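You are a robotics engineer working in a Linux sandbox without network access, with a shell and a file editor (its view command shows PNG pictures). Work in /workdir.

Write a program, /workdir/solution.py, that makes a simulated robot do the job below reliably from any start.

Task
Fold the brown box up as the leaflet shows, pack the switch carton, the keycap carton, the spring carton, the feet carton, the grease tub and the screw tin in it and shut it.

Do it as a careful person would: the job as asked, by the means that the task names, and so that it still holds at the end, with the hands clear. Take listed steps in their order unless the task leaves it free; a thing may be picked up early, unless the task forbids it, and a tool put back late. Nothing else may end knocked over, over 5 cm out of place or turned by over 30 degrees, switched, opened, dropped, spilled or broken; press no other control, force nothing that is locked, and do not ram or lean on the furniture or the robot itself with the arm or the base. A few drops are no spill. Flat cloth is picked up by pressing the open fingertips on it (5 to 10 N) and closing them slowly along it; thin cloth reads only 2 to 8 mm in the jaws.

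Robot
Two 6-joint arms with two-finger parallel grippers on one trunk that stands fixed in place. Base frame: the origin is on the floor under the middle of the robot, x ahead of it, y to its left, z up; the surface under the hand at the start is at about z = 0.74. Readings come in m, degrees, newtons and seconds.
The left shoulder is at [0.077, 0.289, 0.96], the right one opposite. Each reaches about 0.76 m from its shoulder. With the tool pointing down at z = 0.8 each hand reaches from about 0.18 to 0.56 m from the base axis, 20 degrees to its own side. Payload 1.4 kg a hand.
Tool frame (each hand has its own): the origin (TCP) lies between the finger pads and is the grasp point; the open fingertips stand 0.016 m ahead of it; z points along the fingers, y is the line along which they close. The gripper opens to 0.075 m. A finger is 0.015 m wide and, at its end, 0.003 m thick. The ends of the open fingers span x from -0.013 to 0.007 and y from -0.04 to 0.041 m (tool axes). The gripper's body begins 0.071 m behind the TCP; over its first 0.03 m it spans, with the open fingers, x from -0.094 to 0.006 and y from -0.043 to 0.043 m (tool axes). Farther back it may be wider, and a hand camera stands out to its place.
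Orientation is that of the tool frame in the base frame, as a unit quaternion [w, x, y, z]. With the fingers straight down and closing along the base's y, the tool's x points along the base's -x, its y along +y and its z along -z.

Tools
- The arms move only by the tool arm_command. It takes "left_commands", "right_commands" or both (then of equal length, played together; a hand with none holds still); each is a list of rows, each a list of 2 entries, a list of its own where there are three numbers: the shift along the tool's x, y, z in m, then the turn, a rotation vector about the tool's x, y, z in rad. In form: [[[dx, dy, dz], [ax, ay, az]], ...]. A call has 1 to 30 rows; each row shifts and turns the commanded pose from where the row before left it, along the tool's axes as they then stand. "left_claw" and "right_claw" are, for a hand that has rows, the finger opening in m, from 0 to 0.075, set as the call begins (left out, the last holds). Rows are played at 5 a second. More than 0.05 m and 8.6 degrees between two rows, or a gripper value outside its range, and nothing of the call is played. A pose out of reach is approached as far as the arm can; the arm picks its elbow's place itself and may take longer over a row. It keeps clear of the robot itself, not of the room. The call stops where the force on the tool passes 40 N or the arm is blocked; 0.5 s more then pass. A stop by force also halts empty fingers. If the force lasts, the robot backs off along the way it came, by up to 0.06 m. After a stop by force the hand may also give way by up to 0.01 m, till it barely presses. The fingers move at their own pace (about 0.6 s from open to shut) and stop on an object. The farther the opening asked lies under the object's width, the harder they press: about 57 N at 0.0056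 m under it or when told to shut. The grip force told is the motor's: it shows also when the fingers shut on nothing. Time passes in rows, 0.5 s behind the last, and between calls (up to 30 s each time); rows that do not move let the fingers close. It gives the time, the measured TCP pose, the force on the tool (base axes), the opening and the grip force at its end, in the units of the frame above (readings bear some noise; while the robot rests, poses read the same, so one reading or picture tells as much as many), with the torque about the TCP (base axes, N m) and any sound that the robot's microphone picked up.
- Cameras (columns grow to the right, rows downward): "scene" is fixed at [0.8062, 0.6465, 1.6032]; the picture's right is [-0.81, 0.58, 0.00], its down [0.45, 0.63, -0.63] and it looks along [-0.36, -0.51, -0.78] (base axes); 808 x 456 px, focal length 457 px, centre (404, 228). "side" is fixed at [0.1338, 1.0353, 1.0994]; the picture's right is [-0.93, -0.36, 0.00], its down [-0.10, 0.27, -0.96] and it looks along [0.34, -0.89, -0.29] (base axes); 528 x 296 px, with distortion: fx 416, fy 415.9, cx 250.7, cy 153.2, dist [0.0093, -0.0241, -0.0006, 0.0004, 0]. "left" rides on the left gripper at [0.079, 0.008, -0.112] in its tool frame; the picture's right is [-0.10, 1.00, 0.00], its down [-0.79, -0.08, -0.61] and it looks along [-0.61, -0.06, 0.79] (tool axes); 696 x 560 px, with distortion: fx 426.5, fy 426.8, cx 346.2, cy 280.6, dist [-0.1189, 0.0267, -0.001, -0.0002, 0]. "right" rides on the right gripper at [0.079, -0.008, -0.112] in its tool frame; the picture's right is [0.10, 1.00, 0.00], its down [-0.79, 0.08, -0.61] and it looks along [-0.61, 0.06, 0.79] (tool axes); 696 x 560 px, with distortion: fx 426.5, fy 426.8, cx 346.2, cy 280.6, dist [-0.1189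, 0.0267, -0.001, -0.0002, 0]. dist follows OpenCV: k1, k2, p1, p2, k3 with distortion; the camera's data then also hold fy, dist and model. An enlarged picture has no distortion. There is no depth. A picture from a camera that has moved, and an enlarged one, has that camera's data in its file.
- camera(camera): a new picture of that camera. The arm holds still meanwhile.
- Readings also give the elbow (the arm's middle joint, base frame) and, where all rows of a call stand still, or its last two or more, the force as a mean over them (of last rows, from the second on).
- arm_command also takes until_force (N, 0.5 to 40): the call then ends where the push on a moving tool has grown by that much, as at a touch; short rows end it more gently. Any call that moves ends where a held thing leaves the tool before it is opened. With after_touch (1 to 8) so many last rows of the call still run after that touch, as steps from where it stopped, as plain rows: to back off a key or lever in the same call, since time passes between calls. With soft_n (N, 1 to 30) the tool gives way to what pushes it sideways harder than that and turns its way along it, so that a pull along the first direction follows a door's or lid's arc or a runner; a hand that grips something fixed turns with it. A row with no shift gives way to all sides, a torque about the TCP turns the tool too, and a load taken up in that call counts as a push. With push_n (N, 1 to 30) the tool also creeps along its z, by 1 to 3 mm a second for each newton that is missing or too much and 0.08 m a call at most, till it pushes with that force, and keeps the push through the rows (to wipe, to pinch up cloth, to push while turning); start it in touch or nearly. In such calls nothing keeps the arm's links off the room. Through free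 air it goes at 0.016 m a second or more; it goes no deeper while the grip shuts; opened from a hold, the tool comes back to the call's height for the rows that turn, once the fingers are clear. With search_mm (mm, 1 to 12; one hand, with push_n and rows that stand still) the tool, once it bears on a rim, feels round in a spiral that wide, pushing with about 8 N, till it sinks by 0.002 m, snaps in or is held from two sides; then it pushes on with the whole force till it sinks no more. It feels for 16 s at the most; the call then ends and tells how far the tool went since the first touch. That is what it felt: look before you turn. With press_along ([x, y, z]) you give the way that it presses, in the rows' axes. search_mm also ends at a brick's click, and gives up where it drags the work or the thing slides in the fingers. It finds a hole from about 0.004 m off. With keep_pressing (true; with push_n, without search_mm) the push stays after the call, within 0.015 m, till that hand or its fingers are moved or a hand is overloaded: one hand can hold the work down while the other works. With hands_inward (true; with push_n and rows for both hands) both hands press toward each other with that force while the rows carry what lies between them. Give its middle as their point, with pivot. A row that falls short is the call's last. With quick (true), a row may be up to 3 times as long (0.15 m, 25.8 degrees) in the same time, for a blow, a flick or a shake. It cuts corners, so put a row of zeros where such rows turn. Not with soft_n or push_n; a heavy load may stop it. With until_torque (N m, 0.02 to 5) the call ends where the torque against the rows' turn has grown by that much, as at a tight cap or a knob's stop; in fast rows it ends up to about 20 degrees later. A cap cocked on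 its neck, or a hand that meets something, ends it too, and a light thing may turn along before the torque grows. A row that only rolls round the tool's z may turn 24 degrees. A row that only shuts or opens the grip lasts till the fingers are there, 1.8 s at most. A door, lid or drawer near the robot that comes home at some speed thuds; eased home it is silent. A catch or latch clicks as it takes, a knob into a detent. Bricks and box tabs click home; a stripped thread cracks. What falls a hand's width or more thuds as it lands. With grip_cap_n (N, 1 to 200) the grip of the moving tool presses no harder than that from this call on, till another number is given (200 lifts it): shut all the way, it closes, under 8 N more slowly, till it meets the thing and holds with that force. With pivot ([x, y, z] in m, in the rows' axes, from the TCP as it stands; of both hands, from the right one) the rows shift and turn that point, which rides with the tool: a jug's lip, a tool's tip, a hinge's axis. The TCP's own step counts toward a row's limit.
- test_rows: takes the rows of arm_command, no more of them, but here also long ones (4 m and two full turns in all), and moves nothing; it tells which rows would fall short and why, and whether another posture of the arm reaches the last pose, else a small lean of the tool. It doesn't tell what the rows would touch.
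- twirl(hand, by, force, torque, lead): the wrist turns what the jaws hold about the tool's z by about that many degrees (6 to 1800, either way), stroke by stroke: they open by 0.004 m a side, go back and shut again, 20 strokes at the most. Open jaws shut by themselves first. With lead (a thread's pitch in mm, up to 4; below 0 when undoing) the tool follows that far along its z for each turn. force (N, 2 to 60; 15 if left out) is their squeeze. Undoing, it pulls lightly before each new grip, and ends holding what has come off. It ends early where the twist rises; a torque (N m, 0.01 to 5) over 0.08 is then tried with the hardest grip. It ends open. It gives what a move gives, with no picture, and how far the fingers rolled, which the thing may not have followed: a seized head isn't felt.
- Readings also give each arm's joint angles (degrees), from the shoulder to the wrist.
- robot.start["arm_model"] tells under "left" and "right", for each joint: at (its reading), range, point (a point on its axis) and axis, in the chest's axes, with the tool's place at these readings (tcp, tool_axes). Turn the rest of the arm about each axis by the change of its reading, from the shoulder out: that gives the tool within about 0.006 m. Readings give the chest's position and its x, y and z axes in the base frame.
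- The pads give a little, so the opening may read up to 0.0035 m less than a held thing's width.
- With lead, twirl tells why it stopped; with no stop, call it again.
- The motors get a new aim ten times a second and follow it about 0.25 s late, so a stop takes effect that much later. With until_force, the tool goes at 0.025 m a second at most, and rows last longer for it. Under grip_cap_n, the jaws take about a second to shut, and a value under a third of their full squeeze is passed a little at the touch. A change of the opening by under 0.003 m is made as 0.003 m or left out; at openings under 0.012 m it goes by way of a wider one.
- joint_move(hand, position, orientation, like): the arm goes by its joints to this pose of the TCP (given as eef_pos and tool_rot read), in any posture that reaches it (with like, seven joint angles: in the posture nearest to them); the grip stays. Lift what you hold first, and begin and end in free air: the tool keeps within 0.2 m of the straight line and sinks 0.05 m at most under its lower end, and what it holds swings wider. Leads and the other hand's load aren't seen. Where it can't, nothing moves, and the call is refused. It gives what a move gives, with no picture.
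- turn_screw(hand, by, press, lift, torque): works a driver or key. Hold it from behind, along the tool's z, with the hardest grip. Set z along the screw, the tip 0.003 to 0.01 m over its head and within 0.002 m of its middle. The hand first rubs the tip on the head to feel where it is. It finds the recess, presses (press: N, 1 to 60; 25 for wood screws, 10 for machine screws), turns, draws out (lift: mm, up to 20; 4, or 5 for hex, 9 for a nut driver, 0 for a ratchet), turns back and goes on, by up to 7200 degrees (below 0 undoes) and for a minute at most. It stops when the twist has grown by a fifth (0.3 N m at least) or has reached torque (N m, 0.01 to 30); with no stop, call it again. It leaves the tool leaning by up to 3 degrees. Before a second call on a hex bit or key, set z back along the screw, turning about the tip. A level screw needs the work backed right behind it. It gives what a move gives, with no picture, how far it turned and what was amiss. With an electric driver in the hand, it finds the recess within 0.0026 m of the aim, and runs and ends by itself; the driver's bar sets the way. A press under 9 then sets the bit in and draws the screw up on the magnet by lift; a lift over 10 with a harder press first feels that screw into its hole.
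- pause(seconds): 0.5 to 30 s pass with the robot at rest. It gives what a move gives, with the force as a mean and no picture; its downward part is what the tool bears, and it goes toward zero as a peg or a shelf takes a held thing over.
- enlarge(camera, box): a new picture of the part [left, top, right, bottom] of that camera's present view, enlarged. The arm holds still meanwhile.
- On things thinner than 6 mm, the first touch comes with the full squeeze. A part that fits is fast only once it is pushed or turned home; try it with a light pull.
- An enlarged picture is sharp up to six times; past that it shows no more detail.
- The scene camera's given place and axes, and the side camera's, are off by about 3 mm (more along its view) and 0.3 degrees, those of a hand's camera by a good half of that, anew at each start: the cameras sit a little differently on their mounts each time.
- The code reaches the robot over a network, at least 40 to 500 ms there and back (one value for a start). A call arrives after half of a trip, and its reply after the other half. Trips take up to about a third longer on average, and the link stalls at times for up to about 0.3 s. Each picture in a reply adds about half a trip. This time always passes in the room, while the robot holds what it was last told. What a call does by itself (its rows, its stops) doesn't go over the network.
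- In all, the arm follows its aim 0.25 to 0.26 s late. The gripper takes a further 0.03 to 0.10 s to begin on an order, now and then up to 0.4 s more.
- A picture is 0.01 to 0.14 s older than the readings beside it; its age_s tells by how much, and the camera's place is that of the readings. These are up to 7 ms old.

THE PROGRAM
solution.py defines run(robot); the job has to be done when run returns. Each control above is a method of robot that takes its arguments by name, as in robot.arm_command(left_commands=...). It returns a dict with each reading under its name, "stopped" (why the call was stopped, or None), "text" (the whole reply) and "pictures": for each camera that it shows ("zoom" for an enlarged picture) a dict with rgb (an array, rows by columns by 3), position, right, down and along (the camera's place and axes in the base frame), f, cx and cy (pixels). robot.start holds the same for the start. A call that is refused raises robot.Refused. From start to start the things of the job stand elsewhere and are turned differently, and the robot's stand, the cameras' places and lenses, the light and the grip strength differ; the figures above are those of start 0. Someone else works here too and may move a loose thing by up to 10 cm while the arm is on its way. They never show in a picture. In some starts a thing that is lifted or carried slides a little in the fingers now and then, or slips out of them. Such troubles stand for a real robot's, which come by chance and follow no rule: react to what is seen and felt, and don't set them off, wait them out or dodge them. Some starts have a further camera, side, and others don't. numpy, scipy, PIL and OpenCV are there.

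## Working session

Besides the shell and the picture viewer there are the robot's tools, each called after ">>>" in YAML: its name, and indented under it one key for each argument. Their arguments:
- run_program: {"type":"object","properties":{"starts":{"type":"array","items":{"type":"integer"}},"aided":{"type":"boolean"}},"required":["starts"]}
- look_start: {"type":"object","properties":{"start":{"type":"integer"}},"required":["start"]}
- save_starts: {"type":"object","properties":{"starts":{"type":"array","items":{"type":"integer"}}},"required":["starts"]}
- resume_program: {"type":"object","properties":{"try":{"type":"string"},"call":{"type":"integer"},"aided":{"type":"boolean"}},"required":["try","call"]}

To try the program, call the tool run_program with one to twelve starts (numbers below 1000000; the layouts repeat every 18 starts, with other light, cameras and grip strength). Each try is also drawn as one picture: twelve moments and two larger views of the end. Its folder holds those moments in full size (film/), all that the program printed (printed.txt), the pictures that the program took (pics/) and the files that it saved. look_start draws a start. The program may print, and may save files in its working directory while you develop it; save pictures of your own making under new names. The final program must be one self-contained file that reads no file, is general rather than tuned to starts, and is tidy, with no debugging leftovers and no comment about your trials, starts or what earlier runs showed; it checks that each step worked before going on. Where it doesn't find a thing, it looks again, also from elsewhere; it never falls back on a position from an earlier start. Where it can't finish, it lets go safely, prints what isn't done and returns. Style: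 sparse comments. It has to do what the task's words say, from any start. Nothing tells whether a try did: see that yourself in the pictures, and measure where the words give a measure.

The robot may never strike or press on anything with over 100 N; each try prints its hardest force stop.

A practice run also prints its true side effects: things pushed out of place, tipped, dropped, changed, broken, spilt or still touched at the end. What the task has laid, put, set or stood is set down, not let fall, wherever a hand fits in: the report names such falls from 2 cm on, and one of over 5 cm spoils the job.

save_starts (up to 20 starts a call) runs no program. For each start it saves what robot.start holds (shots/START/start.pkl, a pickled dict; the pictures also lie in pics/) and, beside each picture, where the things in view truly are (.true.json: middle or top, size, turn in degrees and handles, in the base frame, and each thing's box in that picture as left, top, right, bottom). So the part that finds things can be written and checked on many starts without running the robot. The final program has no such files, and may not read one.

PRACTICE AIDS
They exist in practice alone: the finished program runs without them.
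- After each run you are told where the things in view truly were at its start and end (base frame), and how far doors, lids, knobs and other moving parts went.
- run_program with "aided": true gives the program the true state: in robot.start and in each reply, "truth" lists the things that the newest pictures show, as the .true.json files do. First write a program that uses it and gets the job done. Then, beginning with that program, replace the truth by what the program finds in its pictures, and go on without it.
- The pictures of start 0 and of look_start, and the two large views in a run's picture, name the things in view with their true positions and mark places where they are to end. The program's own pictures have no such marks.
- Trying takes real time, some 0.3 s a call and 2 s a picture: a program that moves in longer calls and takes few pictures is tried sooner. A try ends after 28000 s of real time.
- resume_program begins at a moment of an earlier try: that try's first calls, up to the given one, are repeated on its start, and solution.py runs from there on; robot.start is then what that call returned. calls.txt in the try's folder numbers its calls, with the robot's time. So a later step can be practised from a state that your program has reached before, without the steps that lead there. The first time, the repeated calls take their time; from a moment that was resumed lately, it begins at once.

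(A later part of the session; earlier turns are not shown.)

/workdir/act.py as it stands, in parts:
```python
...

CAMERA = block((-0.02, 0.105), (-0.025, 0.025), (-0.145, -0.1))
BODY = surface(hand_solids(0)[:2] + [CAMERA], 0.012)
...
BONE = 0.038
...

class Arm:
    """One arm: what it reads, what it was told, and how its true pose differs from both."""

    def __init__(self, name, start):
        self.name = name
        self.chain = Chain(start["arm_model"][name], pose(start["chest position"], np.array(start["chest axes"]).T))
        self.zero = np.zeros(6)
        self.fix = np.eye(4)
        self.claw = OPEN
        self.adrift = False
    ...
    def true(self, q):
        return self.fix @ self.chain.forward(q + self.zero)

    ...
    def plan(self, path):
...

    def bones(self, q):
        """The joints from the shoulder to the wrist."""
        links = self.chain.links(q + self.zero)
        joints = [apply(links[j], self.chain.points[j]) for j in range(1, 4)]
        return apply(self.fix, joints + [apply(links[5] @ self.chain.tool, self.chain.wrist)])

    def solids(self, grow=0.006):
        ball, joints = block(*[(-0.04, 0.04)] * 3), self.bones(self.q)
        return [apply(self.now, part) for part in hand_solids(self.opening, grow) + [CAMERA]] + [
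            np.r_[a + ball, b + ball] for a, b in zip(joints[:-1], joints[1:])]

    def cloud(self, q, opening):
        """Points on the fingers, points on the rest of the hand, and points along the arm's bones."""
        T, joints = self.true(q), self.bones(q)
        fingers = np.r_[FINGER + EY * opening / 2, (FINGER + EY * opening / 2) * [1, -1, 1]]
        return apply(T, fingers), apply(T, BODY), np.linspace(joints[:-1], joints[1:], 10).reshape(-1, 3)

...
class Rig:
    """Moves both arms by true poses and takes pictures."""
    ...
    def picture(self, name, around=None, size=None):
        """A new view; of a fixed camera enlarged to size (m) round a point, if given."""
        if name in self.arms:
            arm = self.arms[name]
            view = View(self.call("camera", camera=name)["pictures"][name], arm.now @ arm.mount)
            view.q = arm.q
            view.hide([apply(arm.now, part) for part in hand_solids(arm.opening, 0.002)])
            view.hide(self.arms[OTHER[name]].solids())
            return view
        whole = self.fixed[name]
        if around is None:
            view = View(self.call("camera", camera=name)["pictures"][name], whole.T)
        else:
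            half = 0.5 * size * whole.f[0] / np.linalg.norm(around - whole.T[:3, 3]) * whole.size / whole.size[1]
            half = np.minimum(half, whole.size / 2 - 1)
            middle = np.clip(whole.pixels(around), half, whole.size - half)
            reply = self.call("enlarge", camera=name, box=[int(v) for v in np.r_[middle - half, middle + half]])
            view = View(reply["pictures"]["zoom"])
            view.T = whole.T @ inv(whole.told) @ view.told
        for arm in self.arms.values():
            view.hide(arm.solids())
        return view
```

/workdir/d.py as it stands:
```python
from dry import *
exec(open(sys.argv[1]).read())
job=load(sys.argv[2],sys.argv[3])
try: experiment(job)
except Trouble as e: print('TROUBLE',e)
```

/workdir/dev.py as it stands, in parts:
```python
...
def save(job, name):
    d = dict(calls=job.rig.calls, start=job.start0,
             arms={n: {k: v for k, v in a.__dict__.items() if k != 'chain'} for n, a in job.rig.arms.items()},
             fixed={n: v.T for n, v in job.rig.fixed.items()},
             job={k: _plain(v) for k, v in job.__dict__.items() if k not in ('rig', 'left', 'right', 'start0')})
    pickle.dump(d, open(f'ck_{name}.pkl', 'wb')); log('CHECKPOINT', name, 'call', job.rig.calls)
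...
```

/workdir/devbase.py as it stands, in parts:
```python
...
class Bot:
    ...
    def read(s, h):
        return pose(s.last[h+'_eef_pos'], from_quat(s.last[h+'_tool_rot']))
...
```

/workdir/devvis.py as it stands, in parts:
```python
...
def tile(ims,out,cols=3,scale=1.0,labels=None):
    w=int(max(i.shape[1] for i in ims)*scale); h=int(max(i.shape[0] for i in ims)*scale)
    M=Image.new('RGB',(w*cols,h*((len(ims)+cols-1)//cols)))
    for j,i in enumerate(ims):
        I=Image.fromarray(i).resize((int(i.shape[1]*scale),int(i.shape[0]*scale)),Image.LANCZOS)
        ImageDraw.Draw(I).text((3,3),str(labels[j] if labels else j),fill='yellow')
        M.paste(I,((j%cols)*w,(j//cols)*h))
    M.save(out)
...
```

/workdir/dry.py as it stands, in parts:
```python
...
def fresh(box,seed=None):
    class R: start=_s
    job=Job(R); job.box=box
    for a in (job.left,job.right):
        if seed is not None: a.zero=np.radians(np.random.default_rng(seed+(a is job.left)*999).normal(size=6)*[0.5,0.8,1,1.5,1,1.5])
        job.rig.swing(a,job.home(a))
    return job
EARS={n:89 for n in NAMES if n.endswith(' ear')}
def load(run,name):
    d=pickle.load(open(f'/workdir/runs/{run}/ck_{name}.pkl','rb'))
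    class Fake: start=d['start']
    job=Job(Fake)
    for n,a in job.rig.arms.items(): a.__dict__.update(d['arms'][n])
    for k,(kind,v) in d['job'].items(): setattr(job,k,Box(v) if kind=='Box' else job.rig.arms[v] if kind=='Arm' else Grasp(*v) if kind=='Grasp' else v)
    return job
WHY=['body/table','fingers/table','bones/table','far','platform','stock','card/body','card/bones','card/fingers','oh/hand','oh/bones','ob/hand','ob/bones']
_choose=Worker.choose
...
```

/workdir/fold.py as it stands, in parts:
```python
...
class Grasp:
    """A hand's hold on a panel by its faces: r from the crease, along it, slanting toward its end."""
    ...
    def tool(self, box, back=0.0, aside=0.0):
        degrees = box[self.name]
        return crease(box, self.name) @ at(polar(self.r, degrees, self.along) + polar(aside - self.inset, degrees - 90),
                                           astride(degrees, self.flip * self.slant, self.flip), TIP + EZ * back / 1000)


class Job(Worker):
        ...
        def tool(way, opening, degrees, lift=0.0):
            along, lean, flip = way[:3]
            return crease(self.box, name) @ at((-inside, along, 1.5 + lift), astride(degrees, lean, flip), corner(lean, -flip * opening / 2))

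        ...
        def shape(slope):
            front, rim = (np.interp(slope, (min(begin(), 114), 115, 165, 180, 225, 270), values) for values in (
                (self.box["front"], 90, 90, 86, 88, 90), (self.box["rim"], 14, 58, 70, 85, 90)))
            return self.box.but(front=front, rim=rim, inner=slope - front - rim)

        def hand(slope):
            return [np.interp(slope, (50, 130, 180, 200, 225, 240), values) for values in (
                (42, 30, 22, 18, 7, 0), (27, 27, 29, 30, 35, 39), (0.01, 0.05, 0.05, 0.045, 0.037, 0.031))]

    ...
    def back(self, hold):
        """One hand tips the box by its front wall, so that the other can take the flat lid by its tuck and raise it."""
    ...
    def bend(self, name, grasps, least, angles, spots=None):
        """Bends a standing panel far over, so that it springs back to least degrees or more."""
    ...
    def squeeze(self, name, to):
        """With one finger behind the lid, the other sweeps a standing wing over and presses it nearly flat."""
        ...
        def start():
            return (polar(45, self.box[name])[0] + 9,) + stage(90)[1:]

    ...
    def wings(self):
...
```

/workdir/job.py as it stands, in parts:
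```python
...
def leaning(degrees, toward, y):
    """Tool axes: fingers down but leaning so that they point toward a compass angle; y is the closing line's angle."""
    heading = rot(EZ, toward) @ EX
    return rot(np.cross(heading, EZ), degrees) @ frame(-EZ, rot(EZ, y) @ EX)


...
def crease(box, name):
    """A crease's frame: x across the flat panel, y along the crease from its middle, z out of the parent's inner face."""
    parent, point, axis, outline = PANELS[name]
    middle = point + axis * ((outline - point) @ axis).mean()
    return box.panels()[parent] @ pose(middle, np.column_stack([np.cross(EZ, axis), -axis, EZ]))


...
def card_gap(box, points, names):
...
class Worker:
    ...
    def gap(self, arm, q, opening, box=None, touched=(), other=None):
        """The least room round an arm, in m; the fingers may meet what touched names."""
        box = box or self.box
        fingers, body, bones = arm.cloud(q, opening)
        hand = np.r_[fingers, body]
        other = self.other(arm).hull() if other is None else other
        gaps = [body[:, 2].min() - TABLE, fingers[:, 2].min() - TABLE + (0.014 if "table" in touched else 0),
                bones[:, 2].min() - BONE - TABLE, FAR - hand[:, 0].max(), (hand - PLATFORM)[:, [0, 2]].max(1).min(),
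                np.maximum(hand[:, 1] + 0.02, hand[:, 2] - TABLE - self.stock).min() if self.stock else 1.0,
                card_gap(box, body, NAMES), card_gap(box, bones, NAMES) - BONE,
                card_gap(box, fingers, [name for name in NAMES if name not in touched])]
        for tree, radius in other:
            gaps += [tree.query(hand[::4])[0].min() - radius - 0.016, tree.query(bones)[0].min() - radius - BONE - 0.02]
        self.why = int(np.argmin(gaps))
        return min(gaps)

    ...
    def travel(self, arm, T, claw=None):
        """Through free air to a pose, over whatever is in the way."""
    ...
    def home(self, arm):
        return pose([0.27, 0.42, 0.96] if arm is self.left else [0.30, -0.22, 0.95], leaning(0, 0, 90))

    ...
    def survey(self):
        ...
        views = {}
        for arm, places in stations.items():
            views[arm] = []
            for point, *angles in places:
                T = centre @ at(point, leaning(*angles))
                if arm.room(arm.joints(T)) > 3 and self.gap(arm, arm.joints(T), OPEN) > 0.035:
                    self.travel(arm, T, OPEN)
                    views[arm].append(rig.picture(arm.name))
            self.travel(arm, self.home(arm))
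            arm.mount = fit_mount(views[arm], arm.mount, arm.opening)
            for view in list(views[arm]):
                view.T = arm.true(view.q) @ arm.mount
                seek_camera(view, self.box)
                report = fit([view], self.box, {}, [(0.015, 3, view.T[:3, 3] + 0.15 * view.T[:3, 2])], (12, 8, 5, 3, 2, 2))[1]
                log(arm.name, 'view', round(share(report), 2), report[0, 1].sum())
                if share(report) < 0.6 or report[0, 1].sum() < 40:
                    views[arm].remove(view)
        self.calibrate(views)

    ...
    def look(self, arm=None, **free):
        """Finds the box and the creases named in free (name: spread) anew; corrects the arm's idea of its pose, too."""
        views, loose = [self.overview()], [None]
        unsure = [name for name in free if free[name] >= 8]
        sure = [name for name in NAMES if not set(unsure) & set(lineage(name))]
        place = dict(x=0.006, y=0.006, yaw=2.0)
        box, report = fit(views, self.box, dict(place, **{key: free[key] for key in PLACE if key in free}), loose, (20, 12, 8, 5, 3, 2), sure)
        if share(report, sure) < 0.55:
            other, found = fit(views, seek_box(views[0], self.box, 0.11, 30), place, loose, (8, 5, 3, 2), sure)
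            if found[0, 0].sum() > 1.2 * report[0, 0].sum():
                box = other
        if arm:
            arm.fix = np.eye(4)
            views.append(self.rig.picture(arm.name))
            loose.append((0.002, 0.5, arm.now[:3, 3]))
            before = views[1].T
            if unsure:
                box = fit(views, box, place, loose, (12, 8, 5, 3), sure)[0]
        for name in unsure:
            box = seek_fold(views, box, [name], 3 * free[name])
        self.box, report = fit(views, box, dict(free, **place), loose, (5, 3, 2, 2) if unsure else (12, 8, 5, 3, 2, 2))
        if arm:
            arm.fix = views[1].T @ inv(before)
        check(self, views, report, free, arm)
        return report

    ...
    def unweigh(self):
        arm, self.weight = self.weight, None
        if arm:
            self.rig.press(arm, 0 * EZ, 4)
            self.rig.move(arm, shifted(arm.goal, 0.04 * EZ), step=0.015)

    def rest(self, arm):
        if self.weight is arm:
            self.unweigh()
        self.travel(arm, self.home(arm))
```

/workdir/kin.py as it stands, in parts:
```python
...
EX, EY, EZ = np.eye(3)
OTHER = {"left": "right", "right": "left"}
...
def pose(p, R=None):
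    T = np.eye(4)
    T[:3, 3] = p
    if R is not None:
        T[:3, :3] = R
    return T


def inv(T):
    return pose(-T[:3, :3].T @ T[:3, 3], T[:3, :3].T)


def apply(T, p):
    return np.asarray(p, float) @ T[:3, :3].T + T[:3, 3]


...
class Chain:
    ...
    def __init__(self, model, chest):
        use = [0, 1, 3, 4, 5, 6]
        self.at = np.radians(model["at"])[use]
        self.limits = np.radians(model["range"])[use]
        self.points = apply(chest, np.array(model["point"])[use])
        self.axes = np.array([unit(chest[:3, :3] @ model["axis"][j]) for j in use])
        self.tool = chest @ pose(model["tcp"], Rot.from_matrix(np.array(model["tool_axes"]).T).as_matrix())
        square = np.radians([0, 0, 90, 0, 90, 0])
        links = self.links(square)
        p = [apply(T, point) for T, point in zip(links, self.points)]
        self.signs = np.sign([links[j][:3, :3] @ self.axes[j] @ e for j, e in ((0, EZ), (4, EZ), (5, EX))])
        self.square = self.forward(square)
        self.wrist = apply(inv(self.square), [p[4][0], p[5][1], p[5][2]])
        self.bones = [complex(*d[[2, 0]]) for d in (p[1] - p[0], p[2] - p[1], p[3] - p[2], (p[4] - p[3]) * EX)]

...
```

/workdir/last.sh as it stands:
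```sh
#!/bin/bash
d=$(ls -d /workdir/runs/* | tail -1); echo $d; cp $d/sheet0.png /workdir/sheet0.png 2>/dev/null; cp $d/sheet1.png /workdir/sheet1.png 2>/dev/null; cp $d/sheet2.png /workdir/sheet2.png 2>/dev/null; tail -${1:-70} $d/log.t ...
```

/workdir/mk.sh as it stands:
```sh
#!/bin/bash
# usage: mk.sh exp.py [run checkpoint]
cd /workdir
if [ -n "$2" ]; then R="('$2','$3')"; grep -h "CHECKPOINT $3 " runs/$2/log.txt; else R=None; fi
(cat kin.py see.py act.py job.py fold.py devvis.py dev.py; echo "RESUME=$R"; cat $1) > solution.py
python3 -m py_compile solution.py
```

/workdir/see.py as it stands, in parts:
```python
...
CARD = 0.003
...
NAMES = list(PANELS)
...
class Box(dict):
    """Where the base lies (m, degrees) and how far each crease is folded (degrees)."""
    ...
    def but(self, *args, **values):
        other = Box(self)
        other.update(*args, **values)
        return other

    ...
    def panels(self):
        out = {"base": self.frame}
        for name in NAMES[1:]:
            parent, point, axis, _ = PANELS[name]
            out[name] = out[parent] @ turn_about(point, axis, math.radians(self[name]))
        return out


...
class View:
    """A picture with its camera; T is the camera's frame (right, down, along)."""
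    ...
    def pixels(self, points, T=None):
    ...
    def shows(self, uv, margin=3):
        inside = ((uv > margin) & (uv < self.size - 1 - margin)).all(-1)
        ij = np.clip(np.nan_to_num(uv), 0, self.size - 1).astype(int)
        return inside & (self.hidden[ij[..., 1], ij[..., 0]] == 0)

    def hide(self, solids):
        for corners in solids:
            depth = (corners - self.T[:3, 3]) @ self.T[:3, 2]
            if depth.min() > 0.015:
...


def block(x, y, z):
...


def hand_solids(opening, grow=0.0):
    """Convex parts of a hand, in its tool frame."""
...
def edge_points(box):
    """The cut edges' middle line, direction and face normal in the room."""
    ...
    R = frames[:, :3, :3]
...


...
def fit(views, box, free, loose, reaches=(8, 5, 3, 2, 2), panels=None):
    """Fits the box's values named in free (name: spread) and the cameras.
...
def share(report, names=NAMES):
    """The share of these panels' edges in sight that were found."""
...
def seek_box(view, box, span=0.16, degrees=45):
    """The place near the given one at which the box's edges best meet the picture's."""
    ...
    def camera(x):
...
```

```bash
cd /workdir && python3 - <<'E'
s=open('job.py').read()
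s=s.replace("""        if share(report, sure) < 0.55:
            other, found = fit(views, seek_box(views[0], self.box, 0.11, 30), place, loose, (8, 5, 3, 2), sure)
            if found[0, 0].sum() > 1.2 * report[0, 0].sum():
                box = other
""","""        if share(report, sure) < 0.55:
            other, found = fit(views, seek_box(views[0], self.box, 0.11, 30), place, loose, (8, 5, 3, 2), sure)
            if share(found, sure) > 0.55 and found[0, 0].sum() > max(40, 1.2 * report[0, 0].sum()):
                box = other
            elif share(report, sure) < 0.4:
                box = self.box
""")
s=s.replace("""        self.travel(arm, self.home(arm))

    def pause""","""XX""") if False else s
old=s[s.index("    def rest(self, arm):"):]
new='''    def rest(self, arm):
        """Takes an arm out of the way, to where it hides least of the box from the scene camera."""
        if self.weight is arm:
            self.unweigh()
        scene, s = self.rig.fixed["scene"], 1 if arm is self.left else -1
        uv = scene.pixels(edge_points(self.box)[0])

        def cost(option):
            scene.hidden[:] = 0
            scene.hide(arm.solids(arm.joints(option[1])))
            return option[0] - scene.shows(uv).mean()

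        places = [(0.0, self.home(arm)), (0.02, pose([0.06, s * 0.53, 0.96], leaning(0, 0, 90 + 90 * s))),
                  (0.2, pose([0.22, s * 0.16, 0.99], leaning(0, 0, 90 - 40 * s)))]
        places = [place for place in places if self.gap(arm, arm.joints(place[1]), arm.claw) > 0.03] or places
        self.travel(arm, min(places, key=cost)[1])
'''
s=s.replace(old,new)
open('job.py','w').write(s)
s=open('act.py').read()
s=s.replace("""    def solids(self, grow=0.006):
        ball, joints = block(*[(-0.04, 0.04)] * 3), self.bones(self.q)
        return [apply(self.now, part) for part in hand_solids(self.opening, grow) + [CAMERA]] + [""","""    def solids(self, q):
        ball, joints = block(*[(-0.04, 0.04)] * 3), self.bones(q)
        return [apply(self.true(q), part) for part in hand_solids(self.opening, 0.006) + [CAMERA]] + [""")
s=s.replace("""            view.hide(self.arms[OTHER[name]].solids())
""","""            other = self.arms[OTHER[name]]
            view.hide(other.solids(other.q))
""").replace("view.hide(arm.solids())","view.hide(arm.solids(arm.q))")
open('act.py','w').write(s)
E
cat > e14.py <<'E'
def experiment(job):
    job.rest(job.left)
    job.back(job.hold); save(job,'back')
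    job.wings(); save(job,'wings')
E
python3 d.py e14.py 039_start4 locked && ./mk.sh e14.py 039_start4 locked
```

```text
choose the tuck panel left ((24, 0, -30, 1), 17, [{'x': ( 0.4 of 41
choose the near wing panel left ((33, (-55.0), (60.0 33.5 of 36
choose the near wing left (-10, -1) -3.6 of 11
choose the far wing panel left ((33, (55.0), (-100. 31.4 of 5
choose the far wing left (15, -1) 2.0 of 7
CHECKPOINT locked call 667
```

>>> resume_program:
  try: "039_start4"
  call: 667
  aided: true

```text
start 4: the program ran to its end; ended at 1152 s after 21 calls; force stops 0; side effects: parcel front is still touched; parcel inner is still touched; picture: runs/040_start4/film.png
truly, at the start (base frame, m): brown box middle [0.457, 0.197, 0.741], turned -11.0 degrees; switch carton middle [0.389, -0.084, 0.762], turned -93.0 degrees; brown box inside top [0.457, 0.199, 0.743], turned -11.0 degrees; keycap carton middle [0.479, -0.169, 0.763], turned -93.0 degrees; spring carton middle [0.579, -0.095, 0.761], turned -93.0 degrees; feet carton middle [0.384, -0.164, 0.761], turned -93.0 degrees; grease tub middle [0.484, -0.089, 0.762], turned -93.0 degrees; screw tin middle [0.574, -0.175, 0.761], turned -93.0 degrees; brown box left front ear middle [0.311, 0.115, 0.741], turned to -0.0 degrees (shut 90.0, open 0.0); brown box left side middle [0.331, 0.221, 0.741], turned to 0.0 degrees (shut 90.0, open 0.0); brown box front wall middle [0.437, 0.091, 0.741], turned to -0.0 degrees (shut 90.0, open 0.0); brown box wall top middle [0.431, 0.061, 0.741], turned to -0.0 degrees (shut 90.0, open 0.0); brown box inner wall middle [0.426, 0.032, 0.741], turned to -0.0 degrees (shut 90.0, open 0.0); brown box left back ear middle [0.351, 0.326, 0.741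], turned to 0.0 degrees (shut 90.0, open 0.0); brown box back wall middle [0.477, 0.303, 0.741], turned to -0.0 degrees (shut 90.0, open 0.0); brown box right front ear middle [0.563, 0.068, 0.741], turned to -0.0 degrees (shut 90.0, open 0.0)
truly, at the end (base frame, m): brown box middle [0.393, 0.125, 0.742], turned 3.0 degrees; switch carton middle [0.437, -0.103, 0.762], turned -95.0 degrees; brown box inside top [0.392, 0.127, 0.743], turned 3.0 degrees; keycap carton middle [0.479, -0.169, 0.763], turned -93.0 degrees; spring carton middle [0.579, -0.095, 0.761], turned -93.0 degrees; feet carton middle [0.384, -0.164, 0.761], turned -93.0 degrees; grease tub middle [0.484, -0.089, 0.762], turned -93.0 degrees; screw tin middle [0.574, -0.175, 0.761], turned -93.0 degrees; brown box wall top middle [0.397, 0.047, 0.795], turned to 81.4 degrees (shut 90.0, open 0.0); brown box inner wall middle [0.396, 0.05, 0.769], turned to 99.0 degrees (shut 90.0, open 0.0); brown box front wall middle [0.397, 0.044, 0.768], turned to 89.6 degrees (shut 90.0, open 0.0); brown box right front ear middle [0.469, 0.051, 0.769], turned to 89.6 degrees (shut 90.0, open 0.0); brown box left side middle [0.292, 0.12, 0.768], turned to 91.3 degrees (shut 90.0, open 0.0); brown box right side middle [0.494, 0.131, 0.768], turned to 88.9 degrees (shut 90.0, open 0.0); brown box left lid wing middle [0.266, 0.302, 0.828], turned to 0.5 degrees (shut 90.0, open 0.0); brown box left back ear middle [0.317, 0.199, 0.767], turned to 90.2 degrees (shut 90.0, open 0.0)
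truly, parts that move: brown box left front ear turns from 90 (shut) to 0 (open) degrees: -0 at the start, -0 to 94.6 on the way, 89.6 at the end; brown box left side turns from 90 (shut) to 0 (open) degrees: 0 at the start, 0 to 91.7 on the way, 91.3 at the end; brown box front wall turns from 90 (shut) to 0 (open) degrees: -0 at the start, -0 to 90.7 on the way, 89.6 at the end; brown box wall top turns from 90 (shut) to 0 (open) degrees: -0 at the start, -0 to 97.9 on the way, 81.4 at the end; brown box inner wall turns from 90 (shut) to 0 (open) degrees: -0 at the start, -0 to 110.4 on the way, 99 at the end; brown box left back ear turns from 90 (shut) to 0 (open) degrees: 0 at the start, 0 to 90.3 on the way, 90.2 at the end; brown box back wall turns from 90 (shut) to 0 (open) degrees: -0 at the start, -0 to 0.1 on the way, 0 at the end; brown box right front ear turns from 90 (shut) to 0 (open) degrees: -0 at the start, -0 to 96.2 on the way, 89.6 at the end
FAILED
```

```bash
cd /workdir && ./last.sh 70 200
```

```text
/workdir/runs/040_start4
look 670 0.64/290  err 2.6 -6.6 -1.0 back=0/? lid=-2/? tuck=-1/? nfe=85/90 far=84/89
choose the tuck panel left ((24, 0, -30, 1), 24, [{'x': np.float64( 1.5 of 38
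look 673 0.49/66 0.48/57 [-0.1  0.5 -0.6] err -0.4 -6.2 -1.9 tuck=1/0 nfe=85/90 far=84/89
     left tip [ -0.6 302.8  50.7] lag [-0.6  1.2 -4.3] push [0. 0. 0.] F [-0.3  2.7 -0.7] open 2.0 grip 60.3
[0] pinched | x 0.3909 y 0.1213 yaw 2.4 z 0.762 tilt 14 rim=82 tuck=12 inner=99 front=90 nfe=90 ffe=90 lid=5 near=91
[1] half | x 0.3897 y 0.1273 yaw 3.5 z 0.742 tilt 1 rim=82 tuck=7 inner=99 front=90 nfe=90 ffe=90 lid=15 near=91
     left tip [  0.2 266.3 135.8] lag [ 0.2  6.8 -5.7] push [0.  0.8 1.5] F [-1.   4.3  0.5] open 2.0 grip 59.7
     right tip [-12.9 -76.3  26.5] lag [2.1 1.7 9.5] push [  0.   0. -10.] F [-0.8 -1.3 12.8] open 8.6 grip 60.0
   TEXT 679 the right forearm leant on something, up to 10 N
   TEXT 680 the right forearm leant on something, up to 9 N
[2] up | x 0.3914 y 0.1250 yaw 3.9 z 0.744 tilt 2 rim=82 tuck=12 inner=98 front=90 nfe=90 ffe=90 lid=10 near=91
     left tip [  3.4  36.5 229.9] lag [ 3.4 20.3 15.1] push [-0.  -0.7  2. ] F [2.3 8.  3.7] open 2.2 grip 60.2
     right tip [-11.2 -78.3  26.2] lag [ 3.8 -0.3  9.2] push [  0.   0. -10.] F [ 0.9 -0.7 18.3] open 8.7 grip 59.6
   TEXT 682 the right forearm leant on something, up to 8 N
look 687 0.71/46 0.69/60 [1.1 0.5 1.3] err 2.7 -7.6 -0.1 back=51/? lid=11/? tuck=0/7 nfe=85/90 far=84/89
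CHECKPOINT back call 687
choose the near wing panel left ((33, np.float64(-55.0), np.float64(60.0 33.5 of 32
   TEXT 688 left hand out of reach, approached as far as the arm can: row 12 (row 12: the arm would meet the robot's body; short by 0.019 m and 0.0 degrees)
ame, grasps, 42, range(140, 79, -10))
    ~~~~~~~~~^^^^^^^^^^^^^^^^^^^^^^^^^^^^^^^^^^^^^^^
  File "solution.py", line 1476, in bend
    arm, grasp, plan = self.pinch(grasps, plans, arms=[self.left], spots=spots)
                       ~~~~~~~~~~^^^^^^^^^^^^^^^^^^^^^^^^^^^^^^^^^^^^^^^^^^^^^^
  File "solution.py", line 1257, in pinch
    self.travel(arm, *onset(grasp, ahead, 40))
    ~~~~~~~~~~~^^^^^^^^^^^^^^^^^^^^^^^^^^^^^^^
  File "solution.py", line 987, in travel
    self.rig.play({arm: best[1]}, {} if claw is None else {arm: claw})
    ~~~~~~~~~~~~~^^^^^^^^^^^^^^^^^^^^^^^^^^^^^^^^^^^^^^^^^^^^^^^^^^^^^
  File "solution.py", line 764, in play
    self.send(aims, claws, **options)
    ~~~~~~~~~^^^^^^^^^^^^^^^^^^^^^^^^
  File "solution.py", line 744, in send
    raise Trouble(f"a move was stopped: {reply['stopped'] or 'out of reach'}")
<run_path>.Trouble: a move was stopped: out of reach
```

View /workdir/sheet0.png

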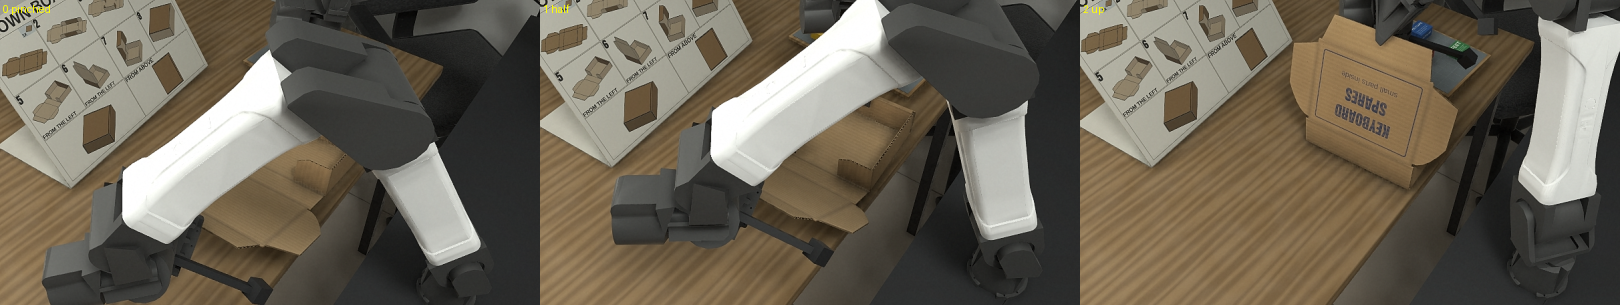

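View /workdir/runs/040_start4/film.png

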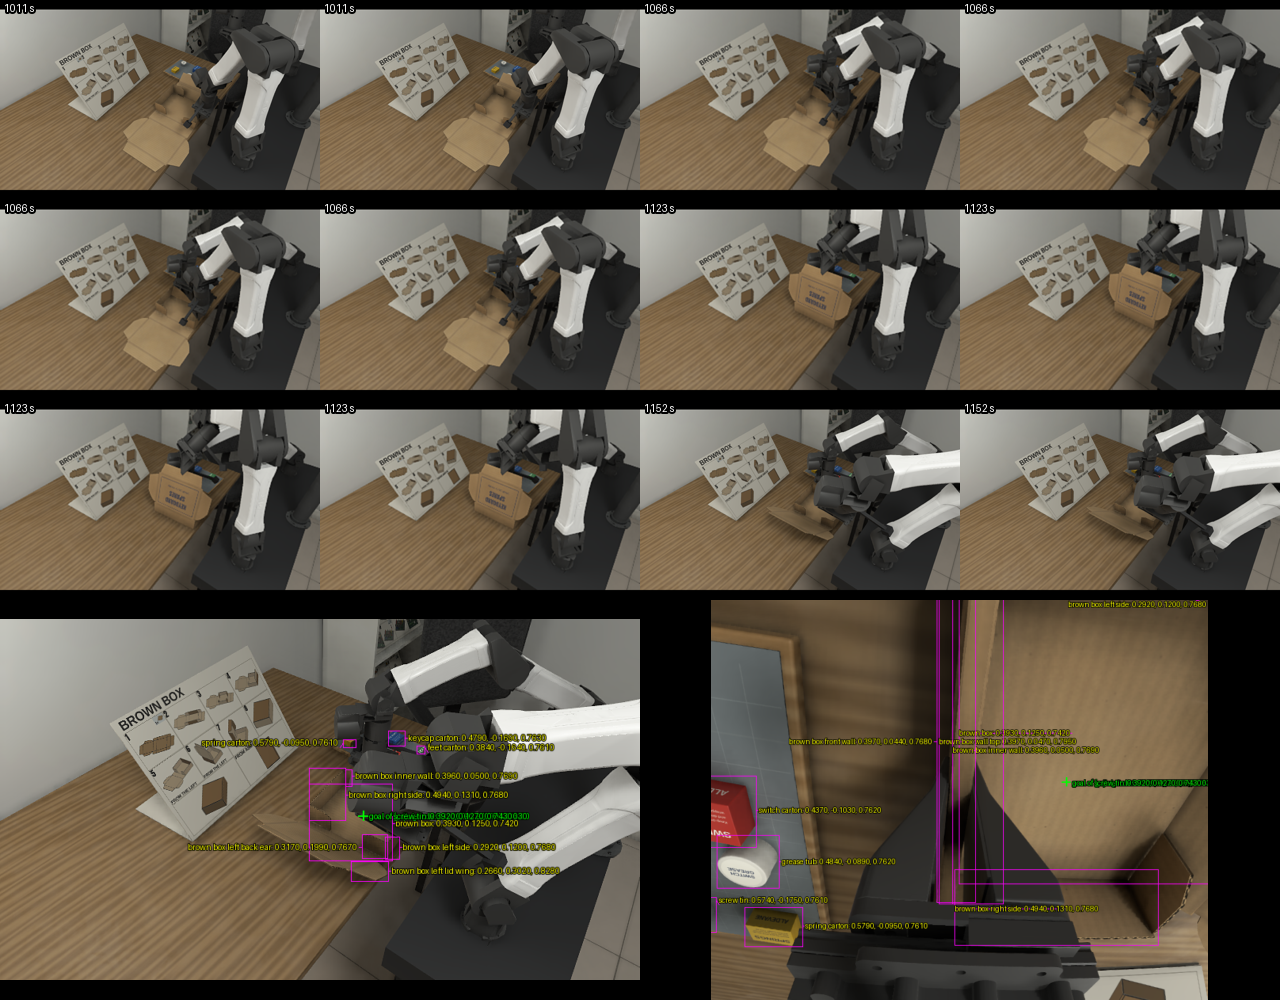

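```bash
cd /workdir && cat > t20.py <<'E'
from dry import *
ims=[]
for n in (6,9,1,12):
    s=pickle.load(open(f'shots/{n}/start.pkl','rb'))
    class R: start=s
    job=Job(R)
    for cam in ('scene','side'):
        v=View(s['pictures'][cam]); k=4; im=cv2.resize(v.rgb,None,fx=k,fy=k,interpolation=cv2.INTER_CUBIC)
        for arm in (job.left,job.right):
            links=arm.chain.links(arm.q); J=arm.bones(arm.q); ax=links[3][:3,:3]@arm.chain.axes[4]
            if n==6 and cam=='scene': print(arm.name,J,ax,arm.chain.signs, arm.chain.points, arm.chain.wrist)
            ax=ax*arm.chain.signs[1]
            for p,c in [(p,(0,255,255)) for p in np.linspace(J[:-1],J[1:],5).reshape(-1,3)]+[(J[3]+ax*d,(255,0,255)) for d in (0.065,)]:
                uv=(v.pixels(p)+.5)*k; r=0.038*v.f[0]/((p-v.T[:3,3])@v.T[:3,2])*k
                cv2.circle(im,(int(uv[0]),int(uv[1])),int(r),c,1)
        uv=v.pixels(job.left.bones(job.left.q)[2])*k
        x,y=int(np.clip(uv[0]-400,0,im.shape[1]-800)),int(np.clip(uv[1]-300,0,im.shape[0]-700))
        ims.append(im[y:y+700,x:x+800])
tile(ims[:6],'tmp.png',3,0.65)
E
python3 t20.py
```

```text
left [[0.075  0.2866 0.96  ]
 [0.1143 0.2519 1.2187]
 [0.3022 0.0863 1.2487]
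 [0.3027 0.086  1.1748]] [ 0.7502 -0.6611  0.0083] [-1.  1. -1.] [[0.06   0.2998 0.9191]
 [0.075  0.2866 0.96  ]
 [0.1144 0.2518 1.2187]
 [0.3022 0.0862 1.2486]
 [0.3324 0.0597 1.175 ]
 [0.3029 0.0855 1.1393]] [-0.044  -0.     -0.1663]
right [[ 0.0791 -0.2943  0.96  ]
 [ 0.1443 -0.274   1.215 ]
 [ 0.3843 -0.1995  1.1933]
 [ 0.3849 -0.1993  1.1193]] [-0.955  -0.2964 -0.0087] [ 1. -1.  1.] [[ 0.06   -0.3002  0.9191]
 [ 0.0791 -0.2943  0.96  ]
 [ 0.1443 -0.2741  1.215 ]
 [ 0.3844 -0.1999  1.1933]
 [ 0.4228 -0.1881  1.1196]
 [ 0.3852 -0.1993  1.084 ]] [-0.044   0.0001 -0.1663]
```

View /workdir/tmp.png

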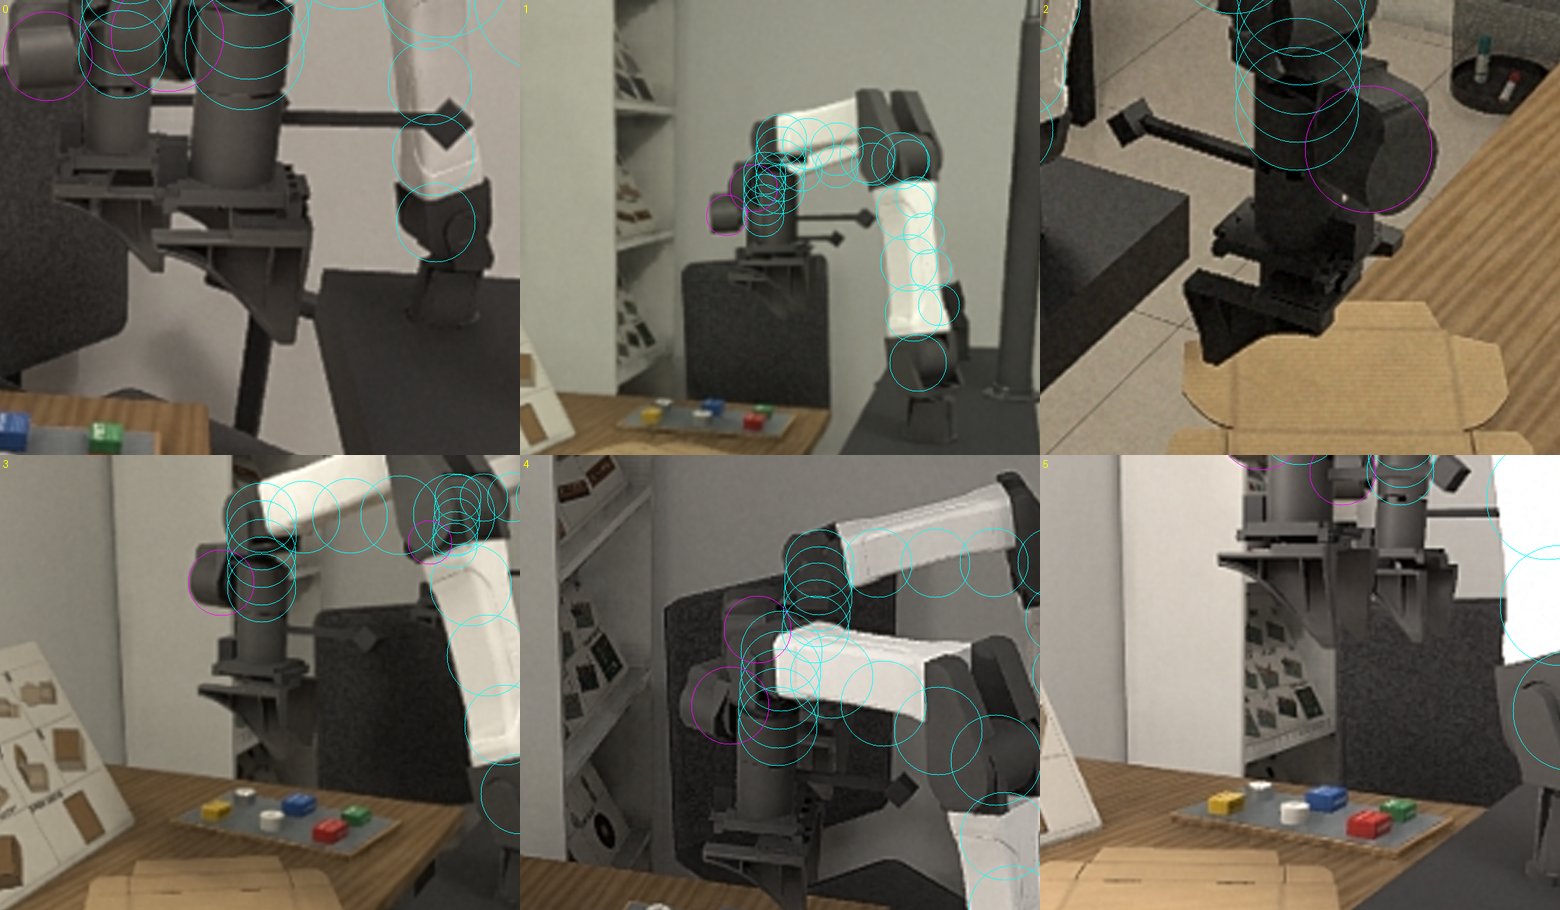

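```bash
cd /workdir && python3 - <<'E'
s=open('kin.py').read()
s=s.replace("""        self.bones = [complex""","""        self.knee = apply(inv(links[2]), [p[2][0], p[3][1], p[3][2]])
        self.motor = apply(inv(links[3]), apply(self.square, self.wrist) + 0.065 * EZ)
        self.bones = [complex""")
open('kin.py','w').write(s)
s=open('act.py').read()
old=s[s.index("    def bones(self, q):"):s.index("    def solids(self, q):")]
new='''    def bones(self, q):
        """The arm's middle line, from its foot to the wrist's motor."""
        chain, links = self.chain, self.chain.links(q + self.zero)
        points = (0, chain.points[0]), (1, chain.points[1]), (2, chain.points[2]), (2, chain.knee), (3, chain.points[3]), \\
            (5, apply(chain.tool, chain.wrist)), (3, chain.motor)
        return apply(self.fix, [apply(links[j], point) for j, point in points])

'''
s=s.replace(old,new)
s=s.replace("np.linspace(joints[:-1], joints[1:], 10).reshape(-1, 3)","spine(joints)")
s=s.replace('''class Arm:
''','''def spine(joints):
    return np.concatenate([np.linspace(a, b, n, endpoint=False) for a, b, n in zip(joints, joints[1:], (2, 10, 2, 10, 3, 2))] + [joints[-1:]])


class Arm:
''')
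s=s.replace("CAMERA = block((-0.02, 0.105), (-0.025, 0.025), (-0.145, -0.1))","CAMERA = block((-0.02, 0.105), (-0.02, 0.02), (-0.14, -0.105))")
open('act.py','w').write(s)
E
cat > t21.py <<'E'
from dry import *
job=load('040_start4','back'); L,R=job.left,job.right
print(L.bones(L.q), L.chain.bones)
_play=Rig.play
def own(arm,q):
    f,b,bones=arm.cloud(q,arm.claw); hand=np.r_[f,b]; t=cKDTree(bones[:12]); d=t.query(hand)[0]; i=d.argmin()
    return round(1000*d.min()), (1000*apply(inv(arm.true(q)),hand[i])).round(), t.query(hand[i])[1], round(1000*t.query(bones[-5:])[0].min())
def play(self,paths,*a,**k):
    if L in paths and len(paths[L])>8:
        for i,q in enumerate(L.plan(paths[L])): print(i+1,np.degrees(q).round(),own(L,q))
        raise SystemExit
    _play(self,paths,*a,**k)
Rig.play=play
job.wings()
E
python3 t21.py; tail -3 runs/040_start4/calls.txt | cut -c1-300
```

```text
[[0.0619 0.2988 0.9186]
 [0.08   0.307  0.9596]
 [0.0536 0.2976 1.2222]
 [0.0724 0.3063 1.2785]
 [0.2828 0.3988 1.1936]
 [0.3085 0.4097 1.125 ]
 [0.3635 0.4342 1.1495]] [(0.04090000000000005+0.019996922847264204j), (0.2640517727306678+1.252935938952926e-05j), (0.0599962548444386+0.24495729894185617j), 0.07408622711040191j]
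choose the near wing panel left ((33, (-55.0), (60.0 33.5 of 32
1 [-25.  -5. 110.  56.  56. -10.] (132, array([ 105.,  -20., -140.]), 6, 257)
2 [-26.  -8. 112.  58.  56. -11.] (123, array([ 105.,  -20., -140.]), 6, 254)
3 [-27. -11. 114.  60.  55. -12.] (114, array([ 105.,  -20., -140.]), 6, 250)
4 [-28. -14. 116.  61.  55. -13.] (105, array([ 105.,  -20., -140.]), 5, 247)
5 [-29. -18. 118.  63.  55. -14.] (96, array([ 105.,  -20., -140.]), 5, 243)
6 [-30. -21. 120.  65.  55. -15.] (86, array([ 105.,  -20., -127.]), 5, 237)
7 [-31. -24. 122.  67.  54. -16.] (77, array([ 105.,  -20., -127.]), 5, 229)
8 [-32. -27. 124.  69.  54. -17.] (67, array([ 105.,   -4., -105.]), 4, 222)
9 [-33. -30. 125.  70.  54. -18.] (57, array([ 105.,   -4., -105.]), 4, 214)
10 [-33. -33. 127.  72.  54. -19.] (47, array([ 105.,   -4., -105.]), 4, 205)
11 [-34. -34. 132.  68.  53. -19.] (37, array([ 105.,   -4., -105.]), 4, 195)
12 [-34. -34. 137.  64.  53. -19.] (25, array([ 105.,   -4., -105.]), 3, 184)
13 [-34. -34. 141.  60.  53. -19.] (17, array([ 105.,   12., -105.]), 2, 173)
14 [-34. -33. 145.  55.  53. -19.] (6, array([ 105.,   -4., -105.]), 2, 162)
686 1146.7 s enlarge
687 1147.0 s camera
688 1151.6 s arm_command
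```

```bash
cd /workdir && python3 - <<'E'
s=open('job.py').read()
s=s.replace("""                card_gap(box, fingers, [name for name in NAMES if name not in touched])]
""","""                card_gap(box, fingers, [name for name in NAMES if name not in touched]),
                cKDTree(bones[:12]).query(body)[0].min() - BONE - 0.008]
""")
open('job.py','w').write(s)
s=open('dry.py').read()
s=s.replace("'card/fingers',","'card/fingers','self',")
open('dry.py','w').write(s)
E
python3 d.py e14.py 039_start4 locked
```

```text
choose the tuck panel left ((24, 0, -30, 1), 17, [{'x': ( 0.4 of 41
    left ((33, (-55.0), (70.0), 1), 0,  [28 33 33 35 37 33 29] -12:self -13:self -10:self 0:card/fingers -0:card/fingers -1:card/fingers -1:card/fingers
    left ((33, (-55.0), (70.0), 1), 0,  [28 33 33 35 36 31 26] -12:self -13:self -7:self 0:card/fingers -1:card/fingers -1:card/fingers -1:card/fingers
    left ((33, (-55.0), (60.0), 1), 0,  [31 24 25 28 33 35 28] -38:self -37:self -20:self 11 11 9 8
    left ((33, (-55.0), (60.0), 1), 0,  [31 24 25 29 35 32 24] -38:self -37:self -14:self 11 10 9 5:card/fingers
    left ((33, (-55.0), (70.0), 1), 0,  [28 33 33 36 34 29 23] -12:self -13:self -4:self -0:card/fingers -1:card/fingers -1:card/fingers -1:card/fingers
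    left ((33, (-55.0), (80.0), 1), 0,  [22 34 34 33 30 27 23] 12 7 -1:card/fingers -1:card/fingers -1:card/fingers -1:card/fingers -1:card/fingers
    left ((33, (-55.0), (80.0), 1), 0,  [22 34 34 33 31 28 25] 12 7 -1:card/fingers -1:card/fingers -1:card/fingers -1:card/fingers -1:card/fingers
    left ((33, (-55.0), (80.0), 1), 0,  [22 34 34 34 32 29 27] 12 7 -1:card/fingers -1:card/fingers -1:card/fingers -1:card/fingers -1:card/fingers
TROUBLE no hand gets at the near wing panel
```

```bash
cd /workdir && cat > t21.py <<'E'
from dry import *
job=load('039_start4','locked'); L,R=job.left,job.right
job.rest(L)
def pause(self,s):
    f,b,bones=L.cloud(L.q,0); f2,b2,bones2=R.cloud(R.q,0)
    for n,A in (('f',f),('b',b),('bones',bones)):
        for m,B in (('f',f2),('b',b2),('bones',bones2)):
            d,i=cKDTree(B).query(A); k=d.argmin(); print(n,m,round(1000*d.min()),(1000*apply(inv(L.now),A[k])).round(),k,i[k],(1000*apply(inv(R.now),B[i[k]])).round())
    print(L.now,R.now,R.bones(R.q))
Job.pause=pause
job.back(job.hold)
E
python3 t21.py; ls runs/040_start4/film | head -20
```

```text
choose the tuck panel left ((24, 0, -30, 1), 17, [{'x': ( 0.4 of 41
f f 122 [ 7. -4. 10.] 1199 504 [ -4.  30. -75.]
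f b 29 [-21. -28. -50.] 991 412 [ -12.   32. -210.]
f bones 37 [-72. -30. -57.] 719 24 [ -44.    0. -240.]
b f 156 [  8. -48. -69.] 463 604 [  7.  21. -75.]
b b 44 [-26. -32. -69.] 286 412 [ -12.   32. -210.]
b bones 27 [-60. -48. -76.] 139 23 [ -28.  -14. -253.]
bones f 275 [ -44.    0. -166.] 27 610 [  7.  30. -75.]
bones b 147 [ -44.    0. -166.] 27 400 [ -12.   24. -210.]
bones bones 88 [ -99.  -34. -166.] 29 20 [  20.  -56. -289.]
[[-0.8704 -0.0232  0.4917  0.3834]
 [ 0.1655  0.9269  0.3369  0.1265]
 [-0.4636  0.3746 -0.803   0.9687]
 [ 0.      0.      0.      1.    ]] [[-0.9997 -0.0251 -0.      0.3784]
 [-0.0251  0.9997 -0.      0.0373]
 [ 0.     -0.     -1.      0.774 ]
 [ 0.      0.      0.      1.    ]] [[ 0.06   -0.2988  0.9195]
 [ 0.0744 -0.2853  0.9605]
 [ 0.2449 -0.1265  1.0847]
 [ 0.2668 -0.1061  1.1367]
 [ 0.4223  0.0384  1.0143]
 [ 0.4223  0.0384  0.9403]
 [ 0.4699  0.0826  0.9403]]
00_1011s.png
01_1011s.png
02_1066s.png
03_1066s.png
04_1066s.png
05_1066s.png
06_1123s.png
07_1123s.png
08_1123s.png
09_1123s.png
10_1152s.png
11_1152s.png
```

```bash
cd /workdir && cat > t18.py <<'E'
from dry import *
import dry
dry.QUIET=True
def attempt(f):
    try: f(); return '+'
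    except Trouble as e: return '-'
for x in (.39,.42,.45):
  for y in (.07,.11,.15):
    row=[]
    for yaw in (-10,0,10,20):
        r=''
        for name in ('near wing','far wing'):
            job=fresh(Box(EARS,near=90,far=90,front=90,rim=82,inner=98,back=52,lid=10,x=x,y=y,yaw=yaw)); job.stock=0
            top = np.sign(crease(job.box, name)[:3, 1] @ job.box.panels()["lid"][:3, 1])
            grasps = [(0.02 * slant, Grasp(name, 33, 55 * top, -slant * top, flip)) for slant in range(0, 111, 10) for flip in (1, -1)]
            r+=attempt(lambda: job.bend(name, grasps, 42, range(110, 79, -10)))+f'{job.box[name]:2.0f}'
            job.box[name]=50
            r+=attempt(lambda: job.squeeze(name,165))+' '
        row.append(r)
    print(x,y,' | '.join(row),flush=True)
E
time python3 t18.py
```

```text
0.39 0.07 - 0+ - 0+  | - 0+ +52+  | - 0+ - 0+  | - 0+ +64+ 
0.39 0.11 +52+ - 0+  | - 0+ - 0+  | - 0- - 0+  | - 0+ +58+ 
0.39 0.15 +52+ - 0-  | - 0+ - 0+  | - 0- +52+  | - 0- - 0+ 
0.42 0.07 +52+ - 0-  | - 0+ - 0+  | - 0+ - 0+  | - 0+ +58+ 
0.42 0.11 +52+ - 0-  | - 0+ - 0+  | - 0+ +52+  | - 0+ - 0+ 
0.42 0.15 +52+ - 0-  | +52+ - 0+  | - 0+ - 0+  | - 0- - 0- 
0.45 0.07 +64+ - 0-  | +52+ - 0-  | +46+ +52+  | - 0+ +58+ 
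0.45 0.11 +64+ - 0-  | +52+ - 0-  | - 0+ - 0+  | - 0+ - 0+ 
0.45 0.15 +64+ - 0-  | +52+ - 0-  | - 0+ +52+  | - 0+ +52+ 
real	1m13.360s
user	1m13.367s
sys	0m0.120s
```

```bash
cd /workdir && cat > t18.py <<'E'
from dry import *
import dry
dry.QUIET=True
def best(job,name,to):
    top = np.sign(crease(job.box, name)[:3, 1] @ job.box.panels()["lid"][:3, 1]); arm=job.left; out=[]
    for r,along in ((33,68),(38,66)):
      for slant in range(55,126,5):
        for flip in (1,-1):
            g=Grasp(name,r,along*top,-slant*top,flip)
            keys=[(g.tool(job.box,b),0.024,job.box) for b in (30,0)]+[(g.tool(job.box.but({name:a})),CARD,job.box.but({name:a})) for a in np.linspace(0,to,4)[1:]]
            room=min(arm.room(arm.joints(T)) for T,_,_ in keys)
            if room<0: continue
            gap=1000*min(job.gap(arm,arm.joints(T),o,b,(name,),[]) for T,o,b in keys)
            out.append((min(room,gap),r,slant,flip))
    return '%3.0f r%d s%3d %2d'%max(out) if out else ' '*15
for lid in (62,75):
 for x in (.36,.39,.42):
  for y in (.08,.12):
    row=[]
    for yaw in (-10,0,10,20):
        job=fresh(Box(EARS,near=90,far=90,front=90,rim=82,inner=98,back=52,lid=lid-52,x=x,y=y,yaw=yaw)); job.stock=0
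        row.append(' / '.join(best(job,name,85) for name in ('near wing','far wing')))
    print(lid,x,y,' | '.join(row),flush=True)
E
time python3 t18.py
```

```text
62 0.36 0.08  -1 r33 s 70  1 /   9 r38 s105  1 |  -1 r38 s 90  1 /  17 r38 s100  1 |  -1 r33 s115  1 /  24 r38 s 95  1 |  -3 r33 s 90  1 /  25 r38 s 90  1
62 0.36 0.12   3 r33 s 65  1 /   3 r33 s100  1 |  -1 r33 s 85  1 /  16 r38 s100  1 |  -1 r38 s115  1 /  19 r33 s 95  1 | -19 r33 s115  1 /  24 r38 s 95  1
62 0.39 0.08   9 r33 s 60  1 /   1 r38 s105  1 |  -1 r33 s 80  1 /  13 r33 s100  1 |  -1 r33 s 90  1 /  19 r33 s 95  1 |  -1 r33 s 80  1 /  24 r38 s 95  1
62 0.39 0.12  14 r38 s 60  1 /                 |  -1 r38 s 75  1 /  11 r33 s100  1 |  -1 r38 s115  1 /  17 r38 s100  1 |  -2 r33 s110  1 /  24 r38 s 95  1
62 0.42 0.08  17 r33 s 55  1 /                 |   3 r33 s 65  1 /   6 r38 s105  1 |  -1 r33 s 80  1 /  17 r38 s100  1 |  -1 r38 s 70 -1 /  24 r38 s 95  1
62 0.42 0.12  21 r38 s 55  1 /                 |   7 r38 s 65  1 /   6 r38 s105  1 |  -1 r33 s 80  1 /  15 r38 s100  1 |   2 r38 s 65  1 /  21 r38 s 95  1
75 0.36 0.08  -1 r33 s 70  1 /  10 r38 s105  1 |  -1 r33 s 80  1 /  17 r38 s100  1 |  -1 r33 s 80  1 /  20 r38 s 95  1 |   6 r33 s 85 -1 /  24 r38 s 95  1
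75 0.36 0.12  -1 r33 s 70  1 /  10 r38 s105  1 |  -1 r38 s 90  1 /  17 r38 s100  1 |  -1 r33 s 95  1 /  18 r33 s 95  1 |  -1 r38 s 90  1 /  24 r38 s 95  1
75 0.39 0.08   7 r38 s 65  1 /   7 r38 s105  1 |   1 r38 s 70  1 /  12 r33 s100  1 |  -1 r33 s 80  1 /  17 r38 s100  1 |  16 r33 s 75 -1 /  23 r38 s 95  1
75 0.39 0.12   7 r38 s 65  1 /   6 r38 s105  1 |  -1 r38 s 75  1 /  11 r33 s100  1 |  -1 r33 s 70  1 /  17 r38 s100  1 |   5 r38 s 80 -1 /  21 r38 s 95  1
75 0.42 0.08  15 r33 s 55  1 /                 |   7 r38 s 65  1 /   6 r38 s105  1 |  -1 r33 s 70  1 /  13 r38 s100  1 |  18 r38 s 70 -1 /  19 r33 s 95  1
75 0.42 0.12  17 r33 s 55  1 /                 |   7 r38 s 65  1 /   6 r38 s105  1 |   4 r38 s 65  1 /  13 r33 s100  1 |  13 r38 s 65 -1 /  17 r33 s 95  1
real	0m47.368s
user	0m47.283s
sys	0m0.132s
```

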